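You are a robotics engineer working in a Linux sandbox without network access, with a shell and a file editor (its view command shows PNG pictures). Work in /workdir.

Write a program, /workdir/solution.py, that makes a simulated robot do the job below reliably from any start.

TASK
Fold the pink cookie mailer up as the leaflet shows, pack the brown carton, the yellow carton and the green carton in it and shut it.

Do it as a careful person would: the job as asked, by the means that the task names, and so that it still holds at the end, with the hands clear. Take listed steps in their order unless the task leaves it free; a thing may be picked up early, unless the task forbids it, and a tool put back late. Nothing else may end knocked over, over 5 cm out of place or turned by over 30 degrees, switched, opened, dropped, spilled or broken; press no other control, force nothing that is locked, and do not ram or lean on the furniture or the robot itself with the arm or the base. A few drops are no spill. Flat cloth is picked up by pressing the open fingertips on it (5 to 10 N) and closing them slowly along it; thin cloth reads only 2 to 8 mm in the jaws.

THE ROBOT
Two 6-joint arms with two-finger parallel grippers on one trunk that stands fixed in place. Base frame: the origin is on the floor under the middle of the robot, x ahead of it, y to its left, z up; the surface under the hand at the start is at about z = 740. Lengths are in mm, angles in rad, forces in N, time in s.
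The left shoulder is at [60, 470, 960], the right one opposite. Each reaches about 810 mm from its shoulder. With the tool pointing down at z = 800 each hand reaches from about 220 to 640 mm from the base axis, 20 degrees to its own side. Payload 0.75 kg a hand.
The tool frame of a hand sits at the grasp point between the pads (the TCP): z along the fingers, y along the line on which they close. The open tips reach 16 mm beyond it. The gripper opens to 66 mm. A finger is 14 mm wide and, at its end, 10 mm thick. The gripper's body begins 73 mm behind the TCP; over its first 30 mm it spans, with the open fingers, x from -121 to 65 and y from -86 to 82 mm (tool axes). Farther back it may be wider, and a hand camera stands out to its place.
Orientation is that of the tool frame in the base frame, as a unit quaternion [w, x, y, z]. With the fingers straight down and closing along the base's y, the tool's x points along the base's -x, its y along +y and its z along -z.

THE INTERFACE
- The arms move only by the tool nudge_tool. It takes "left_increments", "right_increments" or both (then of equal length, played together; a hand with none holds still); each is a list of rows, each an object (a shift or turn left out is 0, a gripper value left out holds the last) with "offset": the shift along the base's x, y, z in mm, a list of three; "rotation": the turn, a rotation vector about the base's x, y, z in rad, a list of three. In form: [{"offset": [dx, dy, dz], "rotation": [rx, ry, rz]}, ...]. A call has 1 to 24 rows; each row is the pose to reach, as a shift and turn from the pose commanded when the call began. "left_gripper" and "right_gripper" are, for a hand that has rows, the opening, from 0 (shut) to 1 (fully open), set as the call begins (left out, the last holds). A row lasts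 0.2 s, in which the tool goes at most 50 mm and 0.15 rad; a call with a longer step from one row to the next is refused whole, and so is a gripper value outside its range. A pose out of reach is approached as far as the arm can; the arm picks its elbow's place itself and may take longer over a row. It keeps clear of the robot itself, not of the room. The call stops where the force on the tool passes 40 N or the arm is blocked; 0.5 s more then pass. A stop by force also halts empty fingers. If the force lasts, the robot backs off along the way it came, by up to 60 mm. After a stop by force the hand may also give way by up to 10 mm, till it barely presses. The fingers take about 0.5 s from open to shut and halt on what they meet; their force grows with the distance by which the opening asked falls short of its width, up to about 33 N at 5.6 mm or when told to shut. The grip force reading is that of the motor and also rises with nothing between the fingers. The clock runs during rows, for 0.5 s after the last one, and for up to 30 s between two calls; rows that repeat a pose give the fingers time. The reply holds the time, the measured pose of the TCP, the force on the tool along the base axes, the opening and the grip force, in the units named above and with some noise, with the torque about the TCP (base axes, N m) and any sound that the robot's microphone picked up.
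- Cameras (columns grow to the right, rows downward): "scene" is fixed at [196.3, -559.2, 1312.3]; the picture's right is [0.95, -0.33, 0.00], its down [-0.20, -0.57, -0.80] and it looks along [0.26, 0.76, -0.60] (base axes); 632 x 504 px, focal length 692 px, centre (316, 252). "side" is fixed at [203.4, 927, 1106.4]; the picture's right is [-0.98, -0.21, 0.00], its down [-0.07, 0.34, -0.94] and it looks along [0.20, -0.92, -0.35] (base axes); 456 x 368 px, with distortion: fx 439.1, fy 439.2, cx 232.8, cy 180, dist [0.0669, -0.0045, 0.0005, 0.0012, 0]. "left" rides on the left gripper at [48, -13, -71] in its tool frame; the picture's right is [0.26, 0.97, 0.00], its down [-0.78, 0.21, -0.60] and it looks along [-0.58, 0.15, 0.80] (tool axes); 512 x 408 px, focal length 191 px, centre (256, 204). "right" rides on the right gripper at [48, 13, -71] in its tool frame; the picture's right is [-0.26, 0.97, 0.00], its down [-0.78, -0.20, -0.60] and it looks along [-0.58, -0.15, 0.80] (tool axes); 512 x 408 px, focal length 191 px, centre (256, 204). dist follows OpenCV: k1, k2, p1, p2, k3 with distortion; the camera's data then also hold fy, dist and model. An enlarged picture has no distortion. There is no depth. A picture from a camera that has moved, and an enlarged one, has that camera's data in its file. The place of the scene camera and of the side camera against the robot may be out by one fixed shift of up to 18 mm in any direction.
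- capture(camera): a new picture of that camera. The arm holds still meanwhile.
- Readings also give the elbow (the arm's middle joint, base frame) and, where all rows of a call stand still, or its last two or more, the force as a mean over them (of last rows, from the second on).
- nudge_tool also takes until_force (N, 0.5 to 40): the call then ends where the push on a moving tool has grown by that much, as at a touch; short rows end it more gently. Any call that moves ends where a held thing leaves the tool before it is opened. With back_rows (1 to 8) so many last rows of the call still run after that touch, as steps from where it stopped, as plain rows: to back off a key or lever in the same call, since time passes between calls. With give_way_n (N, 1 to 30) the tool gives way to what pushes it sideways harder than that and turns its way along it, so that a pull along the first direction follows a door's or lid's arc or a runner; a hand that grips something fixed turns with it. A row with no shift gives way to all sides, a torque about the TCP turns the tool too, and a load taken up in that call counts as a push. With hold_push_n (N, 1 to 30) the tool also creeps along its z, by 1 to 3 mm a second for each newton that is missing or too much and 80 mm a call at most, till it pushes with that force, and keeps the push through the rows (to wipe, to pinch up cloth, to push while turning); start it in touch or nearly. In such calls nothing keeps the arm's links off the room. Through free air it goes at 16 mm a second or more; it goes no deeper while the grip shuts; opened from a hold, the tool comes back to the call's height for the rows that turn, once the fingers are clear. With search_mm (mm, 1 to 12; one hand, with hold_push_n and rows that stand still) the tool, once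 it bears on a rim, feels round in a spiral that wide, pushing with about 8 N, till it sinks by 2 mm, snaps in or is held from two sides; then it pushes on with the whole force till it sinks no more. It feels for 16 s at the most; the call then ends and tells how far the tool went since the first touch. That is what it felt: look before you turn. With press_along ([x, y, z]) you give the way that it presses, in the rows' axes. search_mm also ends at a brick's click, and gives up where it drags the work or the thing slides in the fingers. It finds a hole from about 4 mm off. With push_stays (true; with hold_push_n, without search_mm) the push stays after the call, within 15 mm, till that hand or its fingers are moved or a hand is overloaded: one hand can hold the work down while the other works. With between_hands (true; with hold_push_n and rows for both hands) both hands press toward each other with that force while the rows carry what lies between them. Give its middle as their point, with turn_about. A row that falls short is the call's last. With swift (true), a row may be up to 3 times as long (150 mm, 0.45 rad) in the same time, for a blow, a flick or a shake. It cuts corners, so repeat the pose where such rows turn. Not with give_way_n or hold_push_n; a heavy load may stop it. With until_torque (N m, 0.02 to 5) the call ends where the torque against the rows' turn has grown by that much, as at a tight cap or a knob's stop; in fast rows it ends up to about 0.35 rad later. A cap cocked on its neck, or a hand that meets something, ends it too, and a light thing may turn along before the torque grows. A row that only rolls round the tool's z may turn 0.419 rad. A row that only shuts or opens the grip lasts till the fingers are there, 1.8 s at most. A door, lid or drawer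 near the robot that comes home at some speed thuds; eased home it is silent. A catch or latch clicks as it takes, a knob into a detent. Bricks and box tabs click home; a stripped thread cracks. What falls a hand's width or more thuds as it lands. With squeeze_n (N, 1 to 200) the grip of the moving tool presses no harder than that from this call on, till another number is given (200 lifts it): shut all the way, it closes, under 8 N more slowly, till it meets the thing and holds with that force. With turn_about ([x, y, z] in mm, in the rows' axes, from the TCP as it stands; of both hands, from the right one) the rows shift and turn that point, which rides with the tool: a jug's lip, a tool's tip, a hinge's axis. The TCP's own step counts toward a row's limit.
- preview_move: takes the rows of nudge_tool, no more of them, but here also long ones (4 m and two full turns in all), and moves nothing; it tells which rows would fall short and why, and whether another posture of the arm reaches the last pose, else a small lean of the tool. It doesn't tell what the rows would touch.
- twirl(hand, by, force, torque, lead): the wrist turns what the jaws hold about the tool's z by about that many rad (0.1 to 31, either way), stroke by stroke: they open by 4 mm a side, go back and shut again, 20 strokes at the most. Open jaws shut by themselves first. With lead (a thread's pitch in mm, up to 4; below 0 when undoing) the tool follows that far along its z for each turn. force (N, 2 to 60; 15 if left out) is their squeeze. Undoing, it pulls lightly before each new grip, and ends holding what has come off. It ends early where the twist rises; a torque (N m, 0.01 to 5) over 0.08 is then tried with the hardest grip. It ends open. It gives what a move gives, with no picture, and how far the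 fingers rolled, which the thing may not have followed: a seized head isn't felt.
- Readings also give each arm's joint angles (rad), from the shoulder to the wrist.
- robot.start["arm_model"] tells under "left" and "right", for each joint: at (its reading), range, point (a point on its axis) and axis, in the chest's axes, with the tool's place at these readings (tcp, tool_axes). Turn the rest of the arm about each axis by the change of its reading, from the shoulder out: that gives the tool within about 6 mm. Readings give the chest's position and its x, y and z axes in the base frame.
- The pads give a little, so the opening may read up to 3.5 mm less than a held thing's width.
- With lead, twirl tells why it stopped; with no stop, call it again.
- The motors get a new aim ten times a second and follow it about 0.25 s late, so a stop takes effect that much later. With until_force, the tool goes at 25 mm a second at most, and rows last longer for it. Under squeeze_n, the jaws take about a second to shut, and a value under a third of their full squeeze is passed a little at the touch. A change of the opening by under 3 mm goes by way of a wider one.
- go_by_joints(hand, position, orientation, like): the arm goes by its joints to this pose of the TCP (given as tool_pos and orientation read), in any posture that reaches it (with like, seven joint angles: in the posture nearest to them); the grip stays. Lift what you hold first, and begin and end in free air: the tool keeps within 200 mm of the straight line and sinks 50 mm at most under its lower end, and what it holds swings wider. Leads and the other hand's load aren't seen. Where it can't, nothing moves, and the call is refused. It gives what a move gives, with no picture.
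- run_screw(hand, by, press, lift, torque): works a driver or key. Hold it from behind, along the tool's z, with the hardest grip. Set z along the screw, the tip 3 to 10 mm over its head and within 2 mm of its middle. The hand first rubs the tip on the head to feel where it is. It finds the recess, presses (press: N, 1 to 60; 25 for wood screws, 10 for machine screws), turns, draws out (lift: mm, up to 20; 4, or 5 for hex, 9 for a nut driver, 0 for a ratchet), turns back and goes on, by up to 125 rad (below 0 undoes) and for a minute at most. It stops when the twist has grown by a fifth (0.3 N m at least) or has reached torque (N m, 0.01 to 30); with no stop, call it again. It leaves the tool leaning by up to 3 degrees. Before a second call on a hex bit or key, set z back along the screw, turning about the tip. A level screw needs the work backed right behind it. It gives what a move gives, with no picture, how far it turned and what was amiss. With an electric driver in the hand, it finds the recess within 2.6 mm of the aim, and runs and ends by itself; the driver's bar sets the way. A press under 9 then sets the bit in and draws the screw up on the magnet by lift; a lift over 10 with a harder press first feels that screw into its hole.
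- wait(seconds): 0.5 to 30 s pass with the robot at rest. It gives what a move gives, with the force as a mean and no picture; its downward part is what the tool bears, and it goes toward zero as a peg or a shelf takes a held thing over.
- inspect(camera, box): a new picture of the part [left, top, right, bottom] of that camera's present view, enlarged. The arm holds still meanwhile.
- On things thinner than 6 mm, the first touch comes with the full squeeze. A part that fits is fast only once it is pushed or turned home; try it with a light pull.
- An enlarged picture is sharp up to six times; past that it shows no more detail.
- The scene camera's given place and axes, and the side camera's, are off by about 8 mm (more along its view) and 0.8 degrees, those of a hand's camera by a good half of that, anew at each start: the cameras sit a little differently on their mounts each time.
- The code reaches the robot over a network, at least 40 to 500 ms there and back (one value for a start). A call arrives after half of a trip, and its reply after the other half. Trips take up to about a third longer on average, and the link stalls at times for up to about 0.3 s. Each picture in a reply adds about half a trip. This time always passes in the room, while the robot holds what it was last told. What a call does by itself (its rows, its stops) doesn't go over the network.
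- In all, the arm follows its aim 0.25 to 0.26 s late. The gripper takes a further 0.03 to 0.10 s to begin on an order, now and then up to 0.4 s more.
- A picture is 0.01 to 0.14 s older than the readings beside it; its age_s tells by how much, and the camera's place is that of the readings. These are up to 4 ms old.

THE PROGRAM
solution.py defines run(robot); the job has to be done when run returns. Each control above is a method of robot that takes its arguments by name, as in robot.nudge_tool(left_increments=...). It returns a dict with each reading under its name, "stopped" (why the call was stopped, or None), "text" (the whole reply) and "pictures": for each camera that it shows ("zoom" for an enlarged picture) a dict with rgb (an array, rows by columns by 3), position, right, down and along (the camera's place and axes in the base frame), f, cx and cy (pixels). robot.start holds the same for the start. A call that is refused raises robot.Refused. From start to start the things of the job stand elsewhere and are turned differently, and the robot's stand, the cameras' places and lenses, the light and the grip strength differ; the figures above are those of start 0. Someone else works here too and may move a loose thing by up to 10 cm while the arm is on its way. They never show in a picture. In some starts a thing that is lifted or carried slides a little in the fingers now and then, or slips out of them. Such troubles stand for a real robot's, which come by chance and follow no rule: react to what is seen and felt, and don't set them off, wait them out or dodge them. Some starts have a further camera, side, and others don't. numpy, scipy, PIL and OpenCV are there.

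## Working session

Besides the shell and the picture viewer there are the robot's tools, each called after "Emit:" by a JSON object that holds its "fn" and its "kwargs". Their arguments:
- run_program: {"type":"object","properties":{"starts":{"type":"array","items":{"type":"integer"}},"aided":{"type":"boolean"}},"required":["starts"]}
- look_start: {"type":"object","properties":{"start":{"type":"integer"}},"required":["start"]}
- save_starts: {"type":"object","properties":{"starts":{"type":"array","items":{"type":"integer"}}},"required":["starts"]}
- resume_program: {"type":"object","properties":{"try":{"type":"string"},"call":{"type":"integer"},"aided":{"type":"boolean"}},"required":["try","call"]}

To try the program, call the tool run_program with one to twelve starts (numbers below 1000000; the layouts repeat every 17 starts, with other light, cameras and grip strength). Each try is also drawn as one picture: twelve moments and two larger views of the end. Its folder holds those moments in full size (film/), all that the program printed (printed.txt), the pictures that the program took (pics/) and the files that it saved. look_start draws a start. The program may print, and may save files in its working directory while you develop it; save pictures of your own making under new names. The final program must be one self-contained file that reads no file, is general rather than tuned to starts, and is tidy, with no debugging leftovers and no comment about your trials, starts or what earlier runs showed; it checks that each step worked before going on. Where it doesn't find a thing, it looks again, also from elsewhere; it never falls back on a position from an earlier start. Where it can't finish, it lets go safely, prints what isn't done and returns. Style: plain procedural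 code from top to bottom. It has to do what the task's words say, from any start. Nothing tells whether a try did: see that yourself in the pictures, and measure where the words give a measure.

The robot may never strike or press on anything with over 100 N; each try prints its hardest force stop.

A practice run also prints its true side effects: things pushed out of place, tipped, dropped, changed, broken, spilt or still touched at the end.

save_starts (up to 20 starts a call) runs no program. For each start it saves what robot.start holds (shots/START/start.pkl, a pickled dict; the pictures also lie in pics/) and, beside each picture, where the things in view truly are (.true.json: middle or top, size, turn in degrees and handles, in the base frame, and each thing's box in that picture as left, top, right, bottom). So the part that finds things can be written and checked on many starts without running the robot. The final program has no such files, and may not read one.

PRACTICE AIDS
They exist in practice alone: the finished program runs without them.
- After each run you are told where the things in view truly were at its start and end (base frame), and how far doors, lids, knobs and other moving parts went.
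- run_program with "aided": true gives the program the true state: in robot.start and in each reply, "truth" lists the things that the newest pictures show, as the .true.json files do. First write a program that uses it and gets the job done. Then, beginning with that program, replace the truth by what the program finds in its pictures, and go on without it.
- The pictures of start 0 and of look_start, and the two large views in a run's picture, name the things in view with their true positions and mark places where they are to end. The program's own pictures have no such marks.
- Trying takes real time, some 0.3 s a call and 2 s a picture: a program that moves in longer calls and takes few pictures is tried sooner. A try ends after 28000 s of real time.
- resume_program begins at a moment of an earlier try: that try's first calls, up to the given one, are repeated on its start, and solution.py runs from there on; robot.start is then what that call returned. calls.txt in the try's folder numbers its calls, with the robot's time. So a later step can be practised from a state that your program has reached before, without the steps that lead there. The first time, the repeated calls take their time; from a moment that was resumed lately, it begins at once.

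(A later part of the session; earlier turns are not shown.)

Emit:
{"fn": "run_program", "kwargs": {"starts": [12,0,8,9], "aided": true}}

```text
start 12: the program ran to its end; ended at 1048 s after 560 calls; force stops 2, the hardest at 40 N; side effects: none; picture: runs/102_start12/film.png
truly, at the start (base frame, mm): pink cookie mailer middle [359.0, 110.0, 741.0], turned -81.0 degrees; brown carton middle [499.0, -126.0, 754.0], turned -180.0 degrees; pink cookie mailer inside top [363.0, 111.0, 743.0], turned -81.0 degrees; yellow carton middle [381.0, -163.0, 754.0], turned 39.0 degrees; green carton middle [273.0, -218.0, 754.0], turned 24.0 degrees; orange star disc middle [368.0, -436.0, 760.0], turned -90.0 degrees; blue clover disc middle [448.0, -436.0, 760.0], turned -90.0 degrees; pink cookie mailer right inner wall middle [386.0, -74.0, 741.0], turned to -0.0 degrees (shut 90.0, open 0.0); wooden disc rest middle [368.0, -436.0, 749.0], turned -90.0 degrees; yellow flower disc middle [288.0, -436.0, 760.0], turned -90.0 degrees; pink cookie mailer right wall top middle [382.0, -43.0, 741.0], turned to -0.0 degrees (shut 90.0, open 0.0); pink cookie mailer front wall middle [279.0, 99.0, 741.0], turned to 0.0 degrees (shut 90.0, open 0.0); red press knob middle [543.0, -436.0, 754.0], turned -90.0 degrees; pink cookie mailer left front ear middle [264.0, 210.0, 741.0], turned to -0.0 degrees (shut 90.0, open 0.0); pink cookie mailer right outer wall middle [377.0, -11.0, 741.0], turned to -0.0 degrees (shut 90.0, open 0.0); pink cookie mailer right front ear middle [297.0, -12.0, 741.0], turned to -0.0 degrees (shut 90.0, open 0.0)
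truly, at the end (base frame, mm): pink cookie mailer middle [337.0, 88.0, 741.0], turned -78.0 degrees; brown carton middle [495.0, -245.0, 754.0], turned -88.0 degrees; pink cookie mailer inside top [341.0, 89.0, 743.0], turned -78.0 degrees; yellow carton middle [377.0, -249.0, 754.0], turned -88.0 degrees; green carton middle [290.0, -246.0, 754.0], turned 91.0 degrees; pink cookie mailer left lid wing middle [407.0, 209.0, 841.0], turned to 0.9 degrees (shut 90.0, open 0.0); pink cookie mailer left inner wall middle [302.0, 251.0, 774.0], turned to 6.4 degrees (shut 90.0, open 0.0); yellow flower disc middle [288.0, -436.0, 760.0], turned -90.0 degrees; orange star disc middle [368.0, -436.0, 760.0], turned -90.0 degrees; pink cookie mailer left back ear middle [359.0, 195.0, 775.0], turned to 62.9 degrees (shut 90.0, open 0.0); pink cookie mailer left wall top middle [305.0, 238.0, 745.0], turned to 57.8 degrees (shut 90.0, open 0.0); pink cookie mailer left front ear middle [276.0, 181.0, 772.0], turned to 51.4 degrees (shut 90.0, open 0.0); wooden disc rest middle [368.0, -436.0, 749.0], turned -90.0 degrees; pink cookie mailer tuck flap middle [458.0, 114.0, 910.0], turned to -0.0 degrees (shut 90.0, open 0.0); pink cookie mailer left outer wall middle [311.0, 208.0, 742.0], turned to 0.7 degrees (shut 90.0, open 0.0); blue clover disc middle [448.0, -436.0, 760.0], turned -90.0 degrees
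truly, parts that move: pink cookie mailer right inner wall turns from 90 (shut) to 0 (open) degrees: -0 at the start, -0 to 1.6 on the way, 1.1 at the end; pink cookie mailer right wall top turns from 90 (shut) to 0 (open) degrees: -0 at the start, -0.3 to 2 on the way, 1 at the end; pink cookie mailer front wall turns from 90 (shut) to 0 (open) degrees: 0 at the start, -16.6 to 143.2 on the way, 77.1 at the end; pink cookie mailer left front ear turns from 90 (shut) to 0 (open) degrees: -0 at the start, -36.3 to 156.8 on the way, 51.4 at the end; pink cookie mailer right outer wall turns from 90 (shut) to 0 (open) degrees: -0 at the start, -5.9 to 5.8 on the way, 0.4 at the end; pink cookie mailer right front ear turns from 90 (shut) to 0 (open) degrees: -0 at the start, -9.2 to 172 on the way, 87.8 at the end; pink cookie mailer left inner wall turns from 90 (shut) to 0 (open) degrees: -0 at the start, -0 to 20.8 on the way, 6.4 at the end; pink cookie mailer left wall top turns from 90 (shut) to 0 (open) degrees: -0 at the start, -0 to 94.3 on the way, 57.8 at the end
k |  [333.6 168.6  21.6]
   STOP 173 t349 scoop_front:1080<raise_front_and_back:1106 l tip[24.6  6.   6.1] err[-0.4  0.6 -3.3] F[ 3.8  3.  15.9] w0.1 r tip[-72.7 -47.9   9.8] err[-29.2  -3.5 -48.5] F[-0.8 -0.3 -0.8] w65.9  stopped in row 4 (left hand): the force on the tool passed its limit at 40 N (th
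raise_front_and_back: stopped in row 4 (left hand): the force on the tool passed its limit at 40 N (the readings are from after the stop); the commanded pose is now the measured one
185 t367 raise_front_and_back |  [346.7 173.3  22.6]
   224 jump [287.  30. -14.] -> [307.   64.3  -7.4] quick=False
   247 jump [375.  20.   0.] -> [383.7  48.4   9.6] quick=False
247 t487 crease_front | front=30 back=68 [383.7  48.4   9.6]
   264 jump [383.7  48.4   9.6] -> [398.8  53.   16.6] quick=False
264 t522 crease_front | front=74 back=68 lfe=-14 [398.8  53.   16.6]
   281 jump [398.8  53.   16.6] -> [411.9  58.7  23.6] quick=False
281 t557 fold_ears left | front=80 back=68 lfe=-16 rfe=-5 [411.9  58.7  23.6]
   295 jump [375.  20.   0.] -> [362.6  43.9  10.6] quick=False
311 t616 fold_ears right | front=80 back=60 lfe=81 lbe=71 rfe=-5 [362.6  43.9  10.6]
341 t676 shut_side left | front=81 back=62 lfe=81 lbe=71 rfe=89 rbe=72 [380.   20.5  -0.4]
   355 jump [375.  20.   0.] -> [365.5  40.8   9.6] quick=False
   370 jump [365.5  40.8   9.6] -> [353.   61.1  20.6] quick=False
   395 jump [353.   61.1  20.6] -> [353.3  76.1   9.6] quick=False
395 t766 shut_side left | front=72 back=86 lfe=52 lbe=71 lo=5 lt=43 li=6 rfe=88 rbe=72 [353.3  76.1   9.6]
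   409 jump [375.  20.   0.] -> [363.5  42.9   9.6] quick=False
   424 jump [363.5  42.9   9.6] -> [353.1  66.1  18.6] quick=False
   449 jump [353.1  66.1  18.6] -> [342.4  80.4   7.6] quick=False
449 t857 shut_side left | front=76 back=86 lfe=51 lbe=68 lo=3 lt=55 li=6 rfe=88 rbe=56 [342.4  80.4   7.6]
   463 jump [375.  20.   0.] -> [366.5  41.8  10.6] quick=False
   478 jump [366.5  41.8  10.6] -> [356.1  65.1  19.6] quick=False
   503 jump [356.1  65.1  19.6] -> [344.4  80.3   9.6] quick=False
503 t950 shut_side left | front=77 back=86 lfe=51 lbe=65 lt=57 li=6 rfe=88 rbe=20 [344.4  80.3   9.6]
   517 jump [375.  20.   0.] -> [366.5  42.8  10.6] quick=False
   532 jump [366.5  42.8  10.6] -> [356.1  66.1  20.6] quick=False
   557 jump [356.1  66.1  20.6] -> [344.5  84.3  10.6] quick=False
Not done: shut_side didn't work
END 560 t1048 real 1735 pics 161 | front=77 back=86 lfe=51 lbe=63 lt=58 li=6 rfe=88 rbe=20 [344.5  84.3  10.6]

start 0: the program ran to its end; ended at 140 s after 50 calls; force stops 0; side effects: none; picture: runs/102_start0/film.png
truly, at the start (base frame, mm): pink cookie mailer middle [286.0, 252.0, 741.0], turned -81.0 degrees; brown carton middle [331.0, -70.0, 754.0], turned 148.0 degrees; pink cookie mailer inside top [290.0, 253.0, 743.0], turned -81.0 degrees; yellow carton middle [350.0, -159.0, 754.0], turned 72.0 degrees; green carton middle [485.0, -68.0, 754.0], turned -68.0 degrees; pink cookie mailer back wall middle [365.0, 266.0, 741.0], turned to -0.0 degrees (shut 90.0, open 0.0); pink cookie mailer lid middle [443.0, 279.0, 741.0], turned to -0.0 degrees (shut 90.0, open 0.0); pink cookie mailer left lid wing middle [426.0, 380.0, 741.0], turned to 0.0 degrees (shut 90.0, open 0.0); pink cookie mailer left back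 ear middle [345.0, 376.0, 741.0], turned to 0.0 degrees (shut 90.0, open 0.0); pink cookie mailer tuck flap middle [517.0, 291.0, 741.0], turned to -0.0 degrees (shut 90.0, open 0.0); pink cookie mailer left outer wall middle [266.0, 373.0, 741.0], turned to -0.0 degrees (shut 90.0, open 0.0); pink cookie mailer right lid wing middle [460.0, 177.0, 741.0], turned to 0.0 degrees (shut 90.0, open 0.0); pink cookie mailer right back ear middle [382.0, 155.0, 741.0], turned to 0.0 degrees (shut 90.0, open 0.0); pink cookie mailer left wall top middle [260.0, 405.0, 741.0], turned to -0.0 degrees (shut 90.0, open 0.0); pink cookie mailer left inner wall middle [255.0, 436.0, 741.0], turned to -0.0 degrees (shut 90.0, open 0.0); pink cookie mailer right outer wall middle [306.0, 132.0, 741.0], turned to -0.0 degrees (shut 90.0, open 0.0)
truly, at the end (base frame, mm): pink cookie mailer middle [286.0, 252.0, 741.0], turned -81.0 degrees; brown carton middle [331.0, -70.0, 754.0], turned 148.0 degrees; pink cookie mailer inside top [290.0, 253.0, 743.0], turned -81.0 degrees; yellow carton middle [350.0, -159.0, 754.0], turned 72.0 degrees; green carton middle [485.0, -68.0, 754.0], turned -68.0 degrees; orange star disc middle [318.0, -336.0, 760.0], turned -90.0 degrees; blue clover disc middle [398.0, -336.0, 760.0], turned -90.0 degrees; yellow flower disc middle [238.0, -336.0, 760.0], turned -90.0 degrees; wooden disc rest middle [318.0, -336.0, 749.0], turned -90.0 degrees; clear press barrel middle [448.0, -416.0, 787.0], turned -90.0 degrees; pink cookie mailer left back ear middle [345.0, 376.0, 741.0], turned to 0.0 degrees (shut 90.0, open 0.0); pink cookie mailer left outer wall middle [266.0, 373.0, 741.0], turned to -0.0 degrees (shut 90.0, open 0.0); pink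 cookie mailer back wall middle [365.0, 266.0, 741.0], turned to -0.0 degrees (shut 90.0, open 0.0); pink cookie mailer left wall top middle [260.0, 405.0, 741.0], turned to -0.0 degrees (shut 90.0, open 0.0); pink cookie mailer left lid wing middle [426.0, 380.0, 741.0], turned to 0.0 degrees (shut 90.0, open 0.0); pink cookie mailer left inner wall middle [255.0, 436.0, 741.0], turned to -0.0 degrees (shut 90.0, open 0.0)
truly, parts that move: pink cookie mailer back wall turns from 90 (shut) to 0 (open) degrees: -0 at the start, -0 to -0 on the way, -0 at the end; pink cookie mailer lid turns from 90 (shut) to 0 (open) degrees: -0 at the start, -0 to -0 on the way, -0 at the end; pink cookie mailer left lid wing turns from 90 (shut) to 0 (open) degrees: 0 at the start, 0 to 0 on the way, 0 at the end; pink cookie mailer left back ear turns from 90 (shut) to 0 (open) degrees: 0 at the start, 0 to 0 on the way, 0 at the end; pink cookie mailer tuck flap turns from 90 (shut) to 0 (open) degrees: -0 at the start, -0 to -0 on the way, -0 at the end; pink cookie mailer left outer wall turns from 90 (shut) to 0 (open) degrees: -0 at the start, -0 to -0 on the way, -0 at the end; pink cookie mailer right lid wing turns from 90 (shut) to 0 (open) degrees: 0 at the start, 0 to 0 on the way, 0 at the end; pink cookie mailer right back ear turns from 90 (shut) to 0 (open) degrees: 0 at the start, 0 to 0 on the way, 0 at the end
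Not done: the right hand can't reach [ 320. -340. 1000.]
END 50 t140 real 243 pics 23 |  [290. 255.   8.]

start 8: the program ran to its end; ended at 384 s after 203 calls; force stops 0; side effects: none; picture: runs/102_start8/film.png
truly, at the start (base frame, mm): pink cookie mailer middle [377.0, 93.0, 741.0], turned -64.0 degrees; brown carton middle [342.0, -130.0, 754.0], turned 79.0 degrees; pink cookie mailer inside top [380.0, 95.0, 743.0], turned -64.0 degrees; yellow carton middle [573.0, -59.0, 754.0], turned -37.0 degrees; green carton middle [549.0, -219.0, 754.0], turned -20.0 degrees; pink cookie mailer front wall middle [305.0, 59.0, 741.0], turned to 0.0 degrees (shut 90.0, open 0.0); pink cookie mailer left front ear middle [257.0, 160.0, 741.0], turned to -0.0 degrees (shut 90.0, open 0.0); pink cookie mailer left outer wall middle [323.0, 204.0, 741.0], turned to -0.0 degrees (shut 90.0, open 0.0); pink cookie mailer back wall middle [449.0, 129.0, 741.0], turned to -0.0 degrees (shut 90.0, open 0.0); pink cookie mailer left wall top middle [309.0, 233.0, 741.0], turned to -0.0 degrees (shut 90.0, open 0.0); pink cookie mailer right front ear middle [355.0, -42.0, 741.0], turned to -0.0 degrees (shut 90.0, open 0.0); pink cookie mailer left back ear middle [399.0, 229.0, 741.0], turned to 0.0 degrees (shut 90.0, open 0.0); pink cookie mailer right outer wall middle [430.0, -17.0, 741.0], turned to -0.0 degrees (shut 90.0, open 0.0); pink cookie mailer left inner wall middle [296.0, 261.0, 741.0], turned to -0.0 degrees (shut 90.0, open 0.0); pink cookie mailer right back ear middle [497.0, 27.0, 741.0], turned to 0.0 degrees (shut 90.0, open 0.0); pink cookie mailer right wall top middle [444.0, -46.0, 741.0], turned to -0.0 degrees (shut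 90.0, open 0.0)
truly, at the end (base frame, mm): pink cookie mailer middle [377.0, 93.0, 741.0], turned -64.0 degrees; brown carton middle [346.0, -248.0, 754.0], turned -89.0 degrees; pink cookie mailer inside top [380.0, 95.0, 743.0], turned -64.0 degrees; yellow carton middle [584.0, -106.0, 760.0], turned -40.0 degrees; green carton middle [544.0, -244.0, 754.0], turned -89.0 degrees; yellow flower disc middle [338.0, -386.0, 760.0], turned -90.0 degrees; orange star disc middle [418.0, -386.0, 760.0], turned -90.0 degrees; pink cookie mailer left inner wall middle [296.0, 261.0, 741.0], turned to -0.0 degrees (shut 90.0, open 0.0); pink cookie mailer left wall top middle [309.0, 233.0, 741.0], turned to -0.0 degrees (shut 90.0, open 0.0); wooden disc rest middle [418.0, -386.0, 749.0], turned -90.0 degrees; pink cookie mailer left outer wall middle [323.0, 204.0, 741.0], turned to -0.0 degrees (shut 90.0, open 0.0); pink cookie mailer left back ear middle [399.0, 229.0, 741.0], turned to 0.0 degrees (shut 90.0, open 0.0); blue clover disc middle [498.0, -386.0, 760.0], turned -90.0 degrees; press foot ring middle [378.0, -511.0, 752.0], turned -90.0 degrees; pink cookie mailer left lid wing middle [476.0, 256.0, 741.0], turned to 0.0 degrees (shut 90.0, open 0.0); pink cookie mailer left front ear middle [257.0, 160.0, 741.0], turned to -0.0 degrees (shut 90.0, open 0.0)
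truly, parts that move: pink cookie mailer front wall turns from 90 (shut) to 0 (open) degrees: 0 at the start, 0 to 0 on the way, 0 at the end; pink cookie mailer left front ear turns from 90 (shut) to 0 (open) degrees: -0 at the start, -0 to -0 on the way, -0 at the end; pink cookie mailer left outer wall turns from 90 (shut) to 0 (open) degrees: -0 at the start, -0 to -0 on the way, -0 at the end; pink cookie mailer back wall turns from 90 (shut) to 0 (open) degrees: -0 at the start, -0 to -0 on the way, -0 at the end; pink cookie mailer left wall top turns from 90 (shut) to 0 (open) degrees: -0 at the start, -0 to -0 on the way, -0 at the end; pink cookie mailer right front ear turns from 90 (shut) to 0 (open) degrees: -0 at the start, -0 to -0 on the way, -0 at the end; pink cookie mailer left back ear turns from 90 (shut) to 0 (open) degrees: 0 at the start, 0 to 0 on the way, 0 at the end; pink cookie mailer right outer wall turns from 90 (shut) to 0 (open) degrees: -0 at the start, -0 to -0 on the way, -0 at the end
cal 48 110.4 [386.9  89.4  25. ] off [ 9.9 -3.6] -1.0 ['left', 'right', 'scene', 'side']
54 t123 clear_work_area |  [386.9  89.4  25. ]
78 t166 clear_work_area |  [386.9  89.4  25. ]
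101 t198 clear_work_area |  [386.9  89.4  25. ]
clear_work_area: the yellow carton isn't in the fingers
   123 yellow [580.3 -65.9  52. ] -> [ 589.5 -112.   228. ] z 760.0 tilt 90
123 t244 clear_work_area |  [386.9  89.4  25. ]
   126 yellow [ 589.5 -112.   228. ] -> [ 589.5 -112.   228. ] z 760.0 tilt 90
clear_work_area: the yellow carton isn't in the fingers
   142 yellow [ 589.5 -112.   228. ] -> [ 588.5 -112.   229. ] z 760.0 tilt 90
142 t275 clear_work_area |  [386.9  89.4  25. ]
   145 yellow [ 588.5 -112.   229. ] -> [ 588.5 -112.   229. ] z 760.0 tilt 90
clear_work_area: the yellow carton isn't in the fingers
   159 yellow [ 588.5 -112.   229. ] -> [ 588.5 -111.   229. ] z 760.0 tilt 90
159 t304 clear_work_area |  [386.9  89.4  25. ]
   162 yellow [ 588.5 -111.   229. ] -> [ 588.5 -111.   229. ] z 760.0 tilt 90
clear_work_area: the yellow carton isn't in the fingers
   179 yellow [ 588.5 -111.   229. ] -> [ 589.5 -112.    50. ] z 760.0 tilt 90
179 t337 clear_work_area |  [386.9  89.4  25. ]
   183 yellow [ 589.5 -112.    50. ] -> [ 589.5 -112.    50. ] z 760.0 tilt 90
clear_work_area: the yellow carton isn't in the fingers
   200 yellow [ 589.5 -112.    50. ] -> [ 590.5 -113.    49. ] z 760.0 tilt 90
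Not done: clear_work_area didn't work
END 203 t384 real 575 pics 62 |  [386.9  89.4  25. ]

start 9: the program ran to its end; ended at 735 s after 426 calls; force stops 0; side effects: none; picture: runs/102_start9/film.png
truly, at the start (base frame, mm): pink cookie mailer middle [251.0, 62.0, 741.0], turned -101.0 degrees; brown carton middle [323.0, -202.0, 754.0], turned -5.0 degrees; pink cookie mailer inside top [254.0, 61.0, 743.0], turned -101.0 degrees; yellow carton middle [525.0, -94.0, 754.0], turned 89.0 degrees; green carton middle [419.0, -224.0, 754.0], turned -177.0 degrees; pink cookie mailer back wall middle [330.0, 47.0, 741.0], turned to -0.0 degrees (shut 90.0, open 0.0); pink cookie mailer right lid wing middle [388.0, -69.0, 741.0], turned to 0.0 degrees (shut 90.0, open 0.0); pink cookie mailer lid middle [407.0, 32.0, 741.0], turned to -0.0 degrees (shut 90.0, open 0.0); pink cookie mailer left back ear middle [349.0, 158.0, 741.0], turned to 0.0 degrees (shut 90.0, open 0.0); pink cookie mailer right back ear middle [307.0, -63.0, 741.0], turned to 0.0 degrees (shut 90.0, open 0.0); pink cookie mailer left lid wing middle [427.0, 134.0, 741.0], turned to 0.0 degrees (shut 90.0, open 0.0); pink cookie mailer left outer wall middle [273.0, 182.0, 741.0], turned to -0.0 degrees (shut 90.0, open 0.0); pink cookie mailer right inner wall middle [216.0, -121.0, 741.0], turned to -0.0 degrees (shut 90.0, open 0.0); pink cookie mailer tuck flap middle [481.0, 18.0, 741.0], turned to -0.0 degrees (shut 90.0, open 0.0); pink cookie mailer right wall top middle [222.0, -90.0, 741.0], turned to -0.0 degrees (shut 90.0, open 0.0); pink cookie mailer left wall top middle [279.0, 214.0, 741.0], turned to -0.0 degrees (shut 90.0, open 0.0)
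truly, at the end (base frame, mm): pink cookie mailer middle [383.0, 11.0, 742.0], turned -100.0 degrees; brown carton middle [331.0, -251.0, 754.0], turned -90.0 degrees; pink cookie mailer inside top [387.0, 11.0, 743.0], turned -100.0 degrees; yellow carton middle [525.0, -248.0, 754.0], turned 90.0 degrees; green carton middle [418.0, -251.0, 754.0], turned -90.0 degrees; orange star disc middle [318.0, -486.0, 760.0], turned -90.0 degrees; blue clover disc middle [398.0, -486.0, 760.0], turned -90.0 degrees; yellow flower disc middle [238.0, -486.0, 760.0], turned -90.0 degrees; wooden disc rest middle [318.0, -486.0, 749.0], turned -90.0 degrees; pink cookie mailer right inner wall middle [352.0, -172.0, 742.0], turned to 0.7 degrees (shut 90.0, open 0.0); pink cookie mailer left inner wall middle [414.0, 195.0, 742.0], turned to 0.4 degrees (shut 90.0, open 0.0); pink cookie mailer left front ear middle [354.0, 128.0, 770.0], turned to 24.5 degrees (shut 90.0, open 0.0); folded green t-shirt middle [321.0, 560.0, 771.0], turned -89.0 degrees; pink cookie mailer right lid wing middle [473.0, -108.0, 834.0], turned to 1.2 degrees (shut 90.0, open 0.0); pink cookie mailer left wall top middle [409.0, 164.0, 742.0], turned to 1.1 degrees (shut 90.0, open 0.0); folded green t-shirt middle [313.0, 552.0, 750.0], turned -91.0 degrees
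truly, parts that move: pink cookie mailer back wall turns from 90 (shut) to 0 (open) degrees: -0 at the start, -0.1 to 83.2 on the way, 58 at the end; pink cookie mailer right lid wing turns from 90 (shut) to 0 (open) degrees: 0 at the start, 0 to 1.4 on the way, 1.2 at the end; pink cookie mailer lid turns from 90 (shut) to 0 (open) degrees: -0 at the start, -0.4 to 1.4 on the way, -0.4 at the end; pink cookie mailer left back ear turns from 90 (shut) to 0 (open) degrees: 0 at the start, 0 to 145.5 on the way, 73.4 at the end; pink cookie mailer right back ear turns from 90 (shut) to 0 (open) degrees: 0 at the start, 0 to 1.6 on the way, 1.1 at the end; pink cookie mailer left lid wing turns from 90 (shut) to 0 (open) degrees: 0 at the start, 0 to 1.4 on the way, 1 at the end; pink cookie mailer left outer wall turns from 90 (shut) to 0 (open) degrees: -0 at the start, -3.8 to 2.7 on the way, 0.2 at the end; pink cookie mailer right inner wall turns from 90 (shut) to 0 (open) degrees: -0 at the start, -1.3 to 1.2 on the way, 0.7 at the end
cal 48 100.8 [254.7  60.5 -10.7] off [ 3.7 -1.5] 0.3 ['left', 'right', 'scene', 'side']
54 t113 clear_work_area |  [254.7  60.5 -10.7]
74 t141 clear_work_area |  [254.7  60.5 -10.7]
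   95 brown [ 330. -250.    0.] -> [ 336.5 -252.     0.3] z 754.0 tilt 0
95 t179 clear_work_area |  [254.7  60.5 -10.7]
117 t215 slide_blank |  [254.7  60.5 -10.7]
   131 jump [313. 168.  23.] -> [293.2 141.8  11.3] quick=False
131 t240 slide_blank |  [293.2 141.8  11.3]
144 t260 raise_front_and_back |  [315.1 164.9  21.3]
   177 jump [314.1 164.9  24.3] -> [329.  170.   33.3] quick=False
raise_front_and_back: the front wall isn't in the fingers
207 t366 raise_front_and_back | front=37 [329.1 165.   32.3]
   246 jump [287.  30. -14.] -> [295.9  20.8 -22.7] quick=False
   269 jump [375.  20.   0.] -> [406.    9.4  -6.7] quick=False
269 t471 crease_front | front=36 back=68 lfe=-10 [406.    9.4  -6.7]
   286 jump [406.    9.4  -6.7] -> [425.    9.5   3.3] quick=False
286 t501 crease_front | front=73 back=68 lfe=-14 ro=-3 [425.    9.5   3.3]
   303 jump [425.    9.5   3.3] -> [447.9  14.6  14.3] quick=False
303 t532 crease_front | front=76 back=68 lfe=-15 ro=-3 [447.9  14.6  14.3]
   320 jump [447.9  14.6  14.3] -> [469.9  23.8  26.3] quick=False
320 t562 fold_ears left | front=79 back=59 lfe=-12 ro=-3 [469.9  23.8  26.3]
   334 jump [375.  20.   0.] -> [382.9  12.3  -7.7] quick=False
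350 t616 fold_ears left | front=79 back=58 lfe=24 lbe=74 [383.   10.3  -8.7]
   364 jump [375.  20.   0.] -> [383.   10.3  -8.7] quick=False
376 t655 fold_ears left | front=79 back=58 lfe=24 lbe=74 [386.    8.3  -8.7]
   388 jump [375.  20.   0.] -> [381.9  12.3  -8.7] quick=False
400 t693 fold_ears left | front=79 back=58 lfe=24 lbe=73 [386.   10.3  -9.7]
   411 jump [375.  20.   0.] -> [382.9  12.3  -8.7] quick=False
Not done: fold_ears didn't work
END 426 t735 real 1258 pics 143 | front=79 back=58 lfe=24 lbe=73 [387.   10.3  -9.7]
```

```bash
cd /workdir; grep -v '^      ' runs/102_start12/trace.txt | sed -n '/==== slide/,/==== crease/p' | cut -c1-210 | head -120
```

```text
==== slide_blank
116 t252 slide_blank:1047<wrapped:1808 l tip[ 25.  114.6  75.4] err[ 1.1 -1.1 -1. ] F[1.  0.2 2.4] w0.1 r tip[  26.5 -170.4   76.2] err[ 0.   0.3 -0.1] F[1.7 1.5 1.6] w0.0 
119 t255 slide_blank:1049<wrapped:1808 l tip[ 24.2 115.5  13.7] err[ 0.3 -0.2 -0.7] F[ 1.4 -1.   1.9] w0.1 r tip[  27.7 -171.2   15.3] err[ 1.2 -0.4  0.9] F[0.6 1.  2.1] w0.0 
120 t258 slide_blank:1050<wrapped:1808 l tip[ 23.2 115.5   5.3] err[-0.7 -0.1 -1.1] F[ 5.1 -4.6 10.1] w0.1 r tip[  27.6 -170.7    6.1] err[ 1.1 -0.  -0.3] F[ 8.2  7.7 13.9] w0.0 
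121 t262 slide_blank:1051<wrapped:1808 l tip[-57.8 186.7   6.9] err[-2.2  0.1  0.5] F[ 5.4 -6.1  3.3] w0.1 r tip[ 22.  -83.1   5.9] err[-5.9  5.8 -0.5] F[-2.  -3.6 11.9] w0.0 
122 t264 slide_blank:1052<wrapped:1808 l tip[-55.7 187.   17.1] err[-0.1  0.5  0.7] F[ 0.7 -1.5 -3.2] w0.1 r tip[ 28.6 -88.1  14.9] err[ 0.6  0.7 -1.5] F[ 1.8  2.5 -1.9] w0.0 
123 t265 slide_blank:1054<wrapped:1808 l tip[ 21.6 115.2  97. ] err[ 0.2 -0.9  0.6] F[-0.1  0.8 -3.9] w0.1 r tip[  29.2 -171.2   95.3] err[ 0.3  0.2 -1.1] F[-2.7 -0.4 -2.7] w0.0 
124 t268 look:891 l tip[ -2.6 119.7 220.2] err[ 0.4 -0.9  0.8] F[ 1.5 -2.5 -0.3] w65.8 r tip[-84.6 -73.8 219.7] err[1.  0.3 0.6] F[4.5 5.3 0.2] w65.9 
==== raise_front_and_back
129 t276 press_down:945<raise_front_and_back:1099 l tip[21.9  8.3 63.3] err[-3.3  2.5  9.2] F[-2.6  3.   2.2] w0.0 
130 t277 press_down:945<raise_front_and_back:1099 l tip[23.8  5.4 53.5] err[-1.3 -0.4 -0.6] F[-1.9  2.9  1.3] w0.0 
133 t280 press_down:947<raise_front_and_back:1099 l tip[25.9  4.7 18.7] err[ 0.8 -1.   1.6] F[-0.9  1.1  3.1] w0.0 
134 t282 press_down:948<raise_front_and_back:1099 l tip[23.6  7.9  6.3] err[-1.5  2.1 -2.8] F[ 3.  -5.4 11.4] w0.0 
135 t284 look:891<raise_front_and_back:1103 r tip[-83.5 -77.  219.4] err[-1.1  1.1  0.3] F[3.5 5.2 0.1] w65.9 
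139 t288 scoop_front:1070<raise_front_and_back:1106 r tip[-87.1 -43.2  77.9] err[1.5 1.2 1.7] F[-2.3 -2.1  1.4] w65.9 
140 t291 scoop_front:1071<raise_front_and_back:1106 r tip[-84.1 -44.4  13.2] err[0.4 0.  0. ] F[-4.1 -3.3  1.9] w65.9 
141 t293 scoop_front:1072<raise_front_and_back:1106 r tip[-83.4 -44.2   9.3] err[0.1 0.2 0.1] F[-3.8 -3.6  2.3] w65.9 
142 t294 scoop_front:1075<raise_front_and_back:1106 r tip[-83.3 -45.5   6.5] err[ 0.2 -1.  -0.7] F[0.9 2.  6.9] w65.7 
143 t297 scoop_front:1076<raise_front_and_back:1106 l tip[22.5  5.5  6.9] err[-2.7  2.  -2.3] F[ 9.2 -0.  13.7] w0.0 r tip[-79.2 -46.    6.1] err[-2.6 -1.6 -1.1] F[-6.7  2.6 19.6] w65.9 
144 t299 scoop_front:1080<raise_front_and_back:1106 l tip[20.1  6.3  8.1] err[-5.1  2.8 -1.1] F[-1.8  1.4  3.5] w0.0 r tip[-75.7 -47.3   7.7] err[-31.8  -2.8 -50.5] F[ 2.   0.5 -0.5] w65.9 stopped in row 5 (lef
145 t300 let_go:1662 l tip[23.1  0.6  9.8] err[ 2.9 -5.5  1.6] F[-2.3  6.5 14.7] w21.0 
146 t302 let_go:1664 l tip[38.9 22.3 48.2] err[ 3.3 -3.7 -3.2] F[ 2.4 -2.9 -2.7] w22.1 
147 t304 let_go:1665 l tip[ 39.7  81.  235.7] err[ 4.1 -4.9 -2.2] F[ 0.8 -0.8 -4.3] w22.1 
148 t306 let_go:1662 r tip[-75.2 -45.6   6.7] err[ 0.4  1.6 -1.1] F[ 3.9  2.4 -0.8] w65.9 
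149 t308 let_go:1664 r tip[-71.7 -70.8  56.8] err[2.  4.  7.3] F[ 5.9  4.8 -2. ] w65.9 
150 t310 let_go:1665 r tip[ -72.6 -129.3  245.6] err[1.1 5.5 7.1] F[-1.8  0.3 -2.2] w65.9 
151 t316 look:891 l tip[ -1.3 114.5 217.7] err[ 6.9 -5.8 -1.5] F[ 1.3 -2.8  1.1] w65.8 r tip[-79.6 -73.9 223.7] err[2.5 4.5 4.5] F[ 0.5 -0.3  2.3] w65.9 
152 t317 look:891 l tip[ -2.7 116.2 216.6] err[ 5.3 -4.  -2.6] F[ 2.6 -2.8  1.3] w65.8 r tip[-79.6 -73.9 223.7] err[2.5 4.5 4.5] F[0.3 0.3 0.6] w65.9 
==== raise_front_and_back
157 t325 press_down:945<raise_front_and_back:1099 l tip[25.9  5.9 60.6] err[0.8 0.4 6.3] F[-2.8  2.7  1.1] w0.1 
158 t326 press_down:945<raise_front_and_back:1099 l tip[28.   2.1 50.9] err[ 3.1 -3.4 -3.3] F[-2.8  3.4  1.2] w0.1 
161 t329 press_down:947<raise_front_and_back:1099 l tip[30.2  1.4 14.5] err[ 5.2 -4.  -2.8] F[-1.3  2.   2.2] w0.1 
162 t332 press_down:948<raise_front_and_back:1099 l tip[26.9  5.3  5.8] err[ 1.9 -0.2 -3.5] F[ 2.2 -3.8 13.5] w0.1 
163 t333 look:891<raise_front_and_back:1103 r tip[-81.6 -74.  222.8] err[1.8 2.8 3.6] F[-3.7 -5.  -1. ] w65.9 
167 t337 scoop_front:1070<raise_front_and_back:1106 r tip[-87.8 -43.4  79.5] err[0.5 1.  3.3] F[-6.1 -3.6  1.1] w65.9 
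168 t340 scoop_front:1071<raise_front_and_back:1106 r tip[-84.5 -42.6  16.4] err[-0.4  1.8  3.2] F[-5.5 -4.3  2.4] w65.9 
169 t342 scoop_front:1072<raise_front_and_back:1106 r tip[-82.4 -43.7  12.4] err[0.7 0.7 3.2] F[-4.9 -3.3  1.5] w65.9 
170 t343 settle:350<scoop_front:1073 r tip[-82.8 -44.5   8.5] err[ 0.3 -0.2 -0.8] F[1.  1.2 1.5] w65.9 
171 t344 scoop_front:1075<raise_front_and_back:1106 r tip[-83.7 -45.1   6.7] err[-0.6 -0.7 -0.5] F[-0.3 -0.7  9.4] w65.9 
172 t347 scoop_front:1076<raise_front_and_back:1106 l tip[27.1  5.   6.5] err[ 2.1 -0.5 -2.8] F[10.5 -1.7 16.4] w0.1 r tip[-79.9 -45.4   5.8] err[-3.7 -1.  -1.5] F[-5.   3.8 23.2] w65.9 
173 t349 scoop_front:1080<raise_front_and_back:1106 l tip[24.6  6.   6.1] err[-0.4  0.6 -3.3] F[ 3.8  3.  15.9] w0.1 r tip[-72.7 -47.9   9.8] err[-29.2  -3.5 -48.5] F[-0.8 -0.3 -0.8] w65.9 stopped in row 4 (lef
174 t350 let_go:1662 l tip[24.3  2.6 10. ] err[-0.3 -3.3  3.9] F[-0.1  3.  11.8] w21.5 
175 t351 let_go:1664 l tip[40.5 24.8 48.7] err[ 0.7 -2.1 -0.1] F[ 2.5 -3.7 -2.8] w22.2 
176 t354 let_go:1665 l tip[ 42.1  84.7 239.2] err[ 2.3 -2.3  1.1] F[ 0.  -0.8 -2.6] w22.2 
177 t355 let_go:1662 r tip[-73.3 -48.    7.2] err[-0.7 -0.3 -2.7] F[ 2.3 -0.3 10.9] w65.9 
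178 t357 let_go:1664 r tip[-70.5 -75.6  50.2] err[ 1.7  0.1 -1.1] F[ 5.7  4.  -3.1] w65.9 
179 t360 let_go:1665 r tip[ -70.3 -134.7  236.4] err[ 2.   1.1 -2.2] F[-1.9 -0.5 -2.5] w65.9 
180 t366 look:891 l tip[ -2.3 116.8 220.8] err[ 3.8 -3.7  1.5] F[ 2.8 -2.7  1. ] w65.5 r tip[-82.1 -75.3 226.5] err[1.3 1.3 7.3] F[-1.4 -1.1 -1.4] w65.9 
181 t367 look:891 l tip[ -4.  117.7 220.3] err[ 1.9 -2.8  0.9] F[ 3.7 -2.3  0.1] w65.5 r tip[-81.8 -74.9 227.3] err[1.6 1.7 8.1] F[-0.7 -0.2 -0.6] w65.9 
==== raise_front_and_back
186 t375 press_down:945<raise_front_and_back:1099 l tip[23.3  6.9 65.9] err[-1.8  1.3 11.6] F[-2.4  3.   0.8] w0.0 
187 t376 press_down:945<raise_front_and_back:1099 l tip[26.   3.9 56.5] err[ 1.2 -1.7  2.2] F[-2.1  3.7  2. ] w0.0 
190 t379 press_down:947<raise_front_and_back:1099 l tip[27.2  2.7 18.9] err[ 2.2 -2.9  1.6] F[-1.2  1.5  2.1] w0.0 
191 t381 press_down:948<raise_front_and_back:1099 l tip[25.8  7.1  6.3] err[ 0.9  1.5 -3. ] F[ 3.  -4.9 10.8] w0.0 
192 t382 look:891<raise_front_and_back:1103 r tip[-85.6 -75.3 219.8] err[-0.8 -0.2  0.7] F[-4.5 -5.4 -1.8] w65.9 
196 t387 scoop_front:1070<raise_front_and_back:1106 r tip[-89.1 -45.   76.5] err[-0.8 -0.5  0.3] F[-6.2 -3.9  0.7] w65.9 
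197 t390 scoop_front:1071<raise_front_and_back:1106 r tip[-85.5 -46.1  12.1] err[-1.4 -1.6 -1.2] F[-5.3 -4.3  1.6] w65.9 
198 t391 scoop_front:1072<raise_front_and_back:1106 r tip[-84.  -45.2  10. ] err[-1.  -0.8  0.8] F[-5.9 -4.   1.8] w65.9 
199 t392 settle:350<scoop_front:1073 r tip[-83.  -44.4   8.1] err[ 0.1  0.  -1.1] F[-6.8 -4.   2.4] w65.9 
200 t394 settle:350<scoop_front:1073 r tip[-81.9 -43.4  11.6] err[1.2 1.1 2.4] F[-1.1 -0.9  0.2] w65.9 
201 t394 settle:350<scoop_front:1073 r tip[-81.1 -42.2  12.4] err[2.  2.2 3.1] F[ 4.2  4.3 -1.4] w65.9 
202 t396 scoop_front:1075<raise_front_and_back:1106 r tip[-81.5 -44.1   7. ] err[ 1.6  0.3 -0.3] F[ 4.7  3.4 10.8] w65.9 
203 t399 scoop_front:1076<raise_front_and_back:1106 l tip[25.5  6.5  6.5] err[ 0.1  2.2 -2.8] F[11.5  0.3 14.9] w0.0 r tip[-79.3 -45.2   5.8] err[-3.  -0.9 -1.5] F[-4.2  2.7 25.3] w65.9 
204 t403 scoop_front:1080<raise_front_and_back:1106 l tip[27.6  7.5  6.4] err[ 2.1  3.2 -2.8] F[4.4 5.  8.4] w0.0 r tip[-43.3 -47.   55.6] err[ 0.2 -2.5 -2.6] F[-14.3  -9.    3.5] w65.9 
205 t406 scoop_front:1082<raise_front_and_back:1106 l tip[22.   6.   6.7] err[-3.3  1.6 -2.6] F[ 6.6 -1.7 11.6] w0.0 r tip[ -0.  -49.1  44.4] err[ 5.1 -4.8  3.1] F[-13.3  -4.6   3.7] w65.9 
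206 t409 scoop_front:1083<raise_front_and_back:1106 l tip[22.3  6.   6.5] err[-3.1  1.6 -2.7] F[-2.3  1.1  4.7] w0.0 r tip[-76.8 -41.6 104.7] err[-0.4  2.9 -1.5] F[ 0.1 -1.6 -2.7] w65.9 
207 t412 look:891<raise_front_and_back:1103 r tip[-81.8 -73.3 220.2] err[3.  1.8 1. ] F[5.2 5.7 0.9] w65.9 
211 t417 raise_front_and_back:1111<wrapped:1808 r tip[-76.2 -61.6  86.9] err[-0.1  0.2 -1.5] F[-8.5 -4.6  0.4] w65.9 
212 t419 raise_front_and_back:1112<wrapped:1808 r tip[-75.6 -62.   34.6] err[ 0.5 -0.2  0.2] F[1.9 0.5 2.1] w65.9 
213 t421 raise_front_and_back:1113<wrapped:1808 l tip[20.5  6.6  7.4] err[ 0.6  1.7 -1.8] F[-0.1  1.   7.3] w0.0 r tip[-35.  -60.1  27.4] err[-11.8   1.7  -1. ] F[-0.3  1.2  1.6] w65.9 right hand out of reach, 
214 t423 raise_front_and_back:1114<wrapped:1808 r tip[-41.4 -60.   14.4] err[ 10.1   1.9 -14. ] F[2.7 2.1 4.9] w2.6 right hand out of reach, approached as far as the arm can: row 1 (row 1: joint 2 at its end (1
215 t425 lift_off:953<raise_front_and_back:1116 l tip[20.3  4.6 19.3] err[ 0.6 -0.2 -0. ] F[ 1.4 -3.2 -3.7] w0.0 
216 t426 lift_off:954<raise_front_and_back:1116 l tip[21.   3.8 89.5] err[ 1.2 -0.9  0.2] F[-0.7  1.1 -3.1] w0.0 
217 t432 raise_front_and_back:1117<wrapped:1808 l tip[ 53.3 162.  243.9] err[ 0.   1.5 -2.1] F[ 0.4 -1.8 -1.9] w0.0 
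218 t433 seat:966<raise_front_and_back:1118 r tip[-41.6 -60.7  12.8] err[  9.7   1.2 -15.6] F[ 8.6  5.9 10.5] w2.6 right hand out of reach, approached as far as the arm can: row 1 (row 1: joint 2 at its end (1 
219 t436 carry:976<raise_front_and_back:1121 r tip[-29.1 -50.6  14. ] err[19.1  9.5  1.4] F[5.9 5.8 5. ] w2.6 
220 t439 carry:976<raise_front_and_back:1121 r tip[-30.8 -25.4  14. ] err[18.3 35.2  1.3] F[2.6 8.2 5. ] w2.6 right hand out of reach, approached as far as the arm can: row 6 (row 6: the arm would meet the robo
221 t441 look:891<raise_front_and_back:1123 l tip[-71.8  89.6 219.3] err[1.3 0.8 0.1] F[ 0.2 -1.4  1.9] w66.3 
225 t445 press_down:945<raise_front_and_back:1132 l tip[91.  63.8 55.8] err[0.9 0.6 1.8] F[-4.7  2.4  0.2] w0.0 
228 t448 press_down:947<raise_front_and_back:1132 l tip[94.2 62.3 18.2] err[ 3.9 -0.8  1.2] F[-1.9  1.2  1.8] w0.0 
229 t451 press_down:948<raise_front_and_back:1132 l tip[87.4 64.   4.9] err[-2.7  0.9 -4.1] F[-0.3 -0.8 15.7] w0.0 
230 t457 raise_front_and_back:1133<wrapped:1808 l tip[103.1  84.5   4.2] err[12.5 21.3 -4.7] F[11.6 11.  17.9] w0.0 r tip[ 15.1 -40.1  97.3] err[-38.6  21.  -18. ] F[-16.8 -30.   16.9] w3.7 
231 t459 raise_front_and_back:1133<wrapped:1808 l tip[103.1  84.5   4.2] err[12.5 21.3 -4.7] F[10.8 11.5 17.7] w0.0 r tip[ 72.5 -37.7 115.5] err[18.7 23.1  0.2] F[-11.5 -18.3  21. ] w2.8 
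232 t462 lift_off:953<raise_front_and_back:1134 l tip[93.1 70.2 12.1] err[ 2.9  7.1 -6.9] F[10.4 -1.  -7.6] w0.0 
233 t463 lift_off:954<raise_front_and_back:1134 l tip[92.4 70.3 20.9] err[ 2.2  7.1 -8. ] F[ 9.1 -1.8 -7.6] w0.0 
234 t465 raise_front_and_back:1135<wrapped:1808 l tip[129.9 220.3 119.4] err[-0.   0.4 -0.6] F[ 4.6 -2.3 -0.5] w0.0 
235 t468 raise_front_and_back:1138<wrapped:1808 r tip[121.8 -39.2  83.6] err[-6.  21.8 -2.7] F[5.4 5.6 7.9] w2.5 right hand out of reach, approached as far as the arm can: row 10 (row 10: joint 2 at its end (1 
236 t474 raise_front_and_back:1139<wrapped:1808 r tip[-15.9 -34.8 103. ] err[-5.4 25.9 12.1] F[1.3 4.2 4.1] w2.5 
237 t476 carry:976<raise_front_and_back:1140 r tip[-24.2 -34.8  94.4] err[-6.2 25.9  9.3] F[2.  5.7 0.5] w2.5 
238 t479 raise_front_and_back:1141<wrapped:1808 r tip[-53.6 -37.5  20.3] err[-3.5 23.4  7.5] F[0.3 2.  3.8] w2.5 
239 t480 carry:976<raise_front_and_back:1142 r tip[-52.  -36.8  18.4] err[-1.8 24.1  5.6] F[-3.1 -3.5  2.9] w2.5 
240 t482 unpinch:980<raise_front_and_back:1143 r tip[-51.3 -38.   16.2] err[-1.1 22.9  3.4] F[-2.4 -3.1  0.8] w49.6 
241 t483 unpinch:981<raise_front_and_back:1143 r tip[-49.8 -58.3  72.8] err[ 0.3 25.1  4.4] F[ 3.1  4.7 -2.1] w49.6 
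242 t484 unpinch:982<raise_front_and_back:1143 r tip[ -51.1 -129.2  121.5] err[-1.  24.2  3. ] F[ 2.7  3.2 -2.1] w49.6 
243 t487 look:891 l tip[-47.6 106.7 219.3] err[ 1.4  0.5 -0. ] F[ 2.1 -3.8  0.3] w65.8 r tip[-48.3 -83.2 221. ] err[-0.2 23.5  2.1] F[-0.4 -0.7 -2.7] w65.6 
==== crease_front
```

```bash
cd /workdir; grep -h -E 'out of reach|stopped' runs/102_start{12,9,8,0}/trace.txt | grep -v 'left the tool' | sed -E 's/tip\[[^]]*\] //g; s/F\[[^]]*\] //g' | cut -c1-330 | head -30; sed -n '144,146p;213,215p' runs/102_start12/calls.txt | cut -c1-400; tail -4 runs/102_start0/trace.txt | cut -c1-250
```

```text
144 t299 scoop_front:1080<raise_front_and_back:1106 l err[-5.1  2.8 -1.1] w0.0 r err[-31.8  -2.8 -50.5] w65.9 stopped in row 5 (left hand): the force on the tool passed its limit at 40 N (the readings are from after the stop); the commanded pose is now the measured one
173 t349 scoop_front:1080<raise_front_and_back:1106 l err[-0.4  0.6 -3.3] w0.1 r err[-29.2  -3.5 -48.5] w65.9 stopped in row 4 (left hand): the force on the tool passed its limit at 40 N (the readings are from after the stop); the commanded pose is now the measured one
213 t421 raise_front_and_back:1113<wrapped:1808 l err[ 0.6  1.7 -1.8] w0.0 r err[-11.8   1.7  -1. ] w65.9 right hand out of reach, approached as far as the arm can: row 7 (row 7: joint 2 at its end (1 is at the shoulder); short by 4.0 mm and 0.0 rad)
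214 t423 raise_front_and_back:1114<wrapped:1808 r err[ 10.1   1.9 -14. ] w2.6 right hand out of reach, approached as far as the arm can: row 1 (row 1: joint 2 at its end (1 is at the shoulder); short by 9.0 mm and 0.017 rad)
218 t433 seat:966<raise_front_and_back:1118 r err[  9.7   1.2 -15.6] w2.6 right hand out of reach, approached as far as the arm can: row 1 (row 1: joint 2 at its end (1 is at the shoulder); short by 23.0 mm and 0.035 rad)
220 t439 carry:976<raise_front_and_back:1121 r err[18.3 35.2  1.3] w2.6 right hand out of reach, approached as far as the arm can: row 6 (row 6: the arm would meet the robot's body; short by 4.0 mm and 0.017 rad)
235 t468 raise_front_and_back:1138<wrapped:1808 r err[-6.  21.8 -2.7] w2.5 right hand out of reach, approached as far as the arm can: row 10 (row 10: joint 2 at its end (1 is at the shoulder); short by 6.0 mm and 0.017 rad)
186 t337 scoop_front:1082<raise_front_and_back:1106 l err[-3.8  4.1 -2.5] w0.3 r err[-16.1  -3.8   5.4] w66.0 right hand out of reach, approached as far as the arm can: row 6 (row 6: joint 2 at its end (1 is at the shoulder); short by 5.0 mm and 0.0 rad)
187 t338 scoop_front:1083<raise_front_and_back:1106 l err[-3.   4.  -2.6] w0.3 r err[ 57.5  -3.5 -56.1] w66.0 right hand out of reach, approached as far as the arm can: row 1 (row 1: joint 2 at its end (1 is at the shoulder); short by 24.0 mm and 0.035 rad)
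192 t344 raise_front_and_back:1111<wrapped:1808 r err[ 54.7  -8.  -62.1] w66.0 right hand out of reach, approached as far as the arm can: row 10 (row 10: joint 2 at its end (1 is at the shoulder); short by 4.0 mm and 0.052 rad)
193 t345 raise_front_and_back:1112<wrapped:1808 r err[ 54.3  -8.7 -17.4] w66.0 right hand out of reach, approached as far as the arm can: row 2 (row 2: joint 2 at its end (1 is at the shoulder); short by 12.0 mm and 0.0 rad)
194 t346 raise_front_and_back:1113<wrapped:1808 l err[-2.9  4.2 -2.7] w0.3 r err[  0.3  -9.1 -17.4] w66.0 right hand out of reach, approached as far as the arm can: row 2 (row 2: joint 2 at its end (1 is at the shoulder); short by 7.0 mm and 0.0 rad)
144 298.6 s nudge_tool
145 299.7 s nudge_tool
146 301.6 s nudge_tool
213 421.1 s nudge_tool
214 422.7 s nudge_tool
215 424.9 s nudge_tool
47 t133 let_go:1662<<module>:74 r tip[ -24.5 -148.7  188.7] err[ -9.4 -13.5 -17.1] F[ 0.2 -0.3 -2.4] w65.8 
48 t135 let_go:1664<<module>:74 r tip[ -19.8 -164.9  278.6] err[ -7.1 -15.   25.1] F[-5.  -6.4 -2.2] w65.8 
49 t137 let_go:1665<<module>:74 r tip[ -10.4 -210.7  246.6] err[ 2.7 -0.5  9.8] F[6.5 8.  2.1] w65.8 
50 t140 <module>:74<_run_code:88 l tip[ 43.1  80.5 253.2] err[1.4 0.9 7.2] F[-0.   0.5  0. ] w65.9 r tip[ -49.6 -593.6  256.4] err[ 3.4 -0.5 10.4] F[4.1 1.4 1.2] w65.8 
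```

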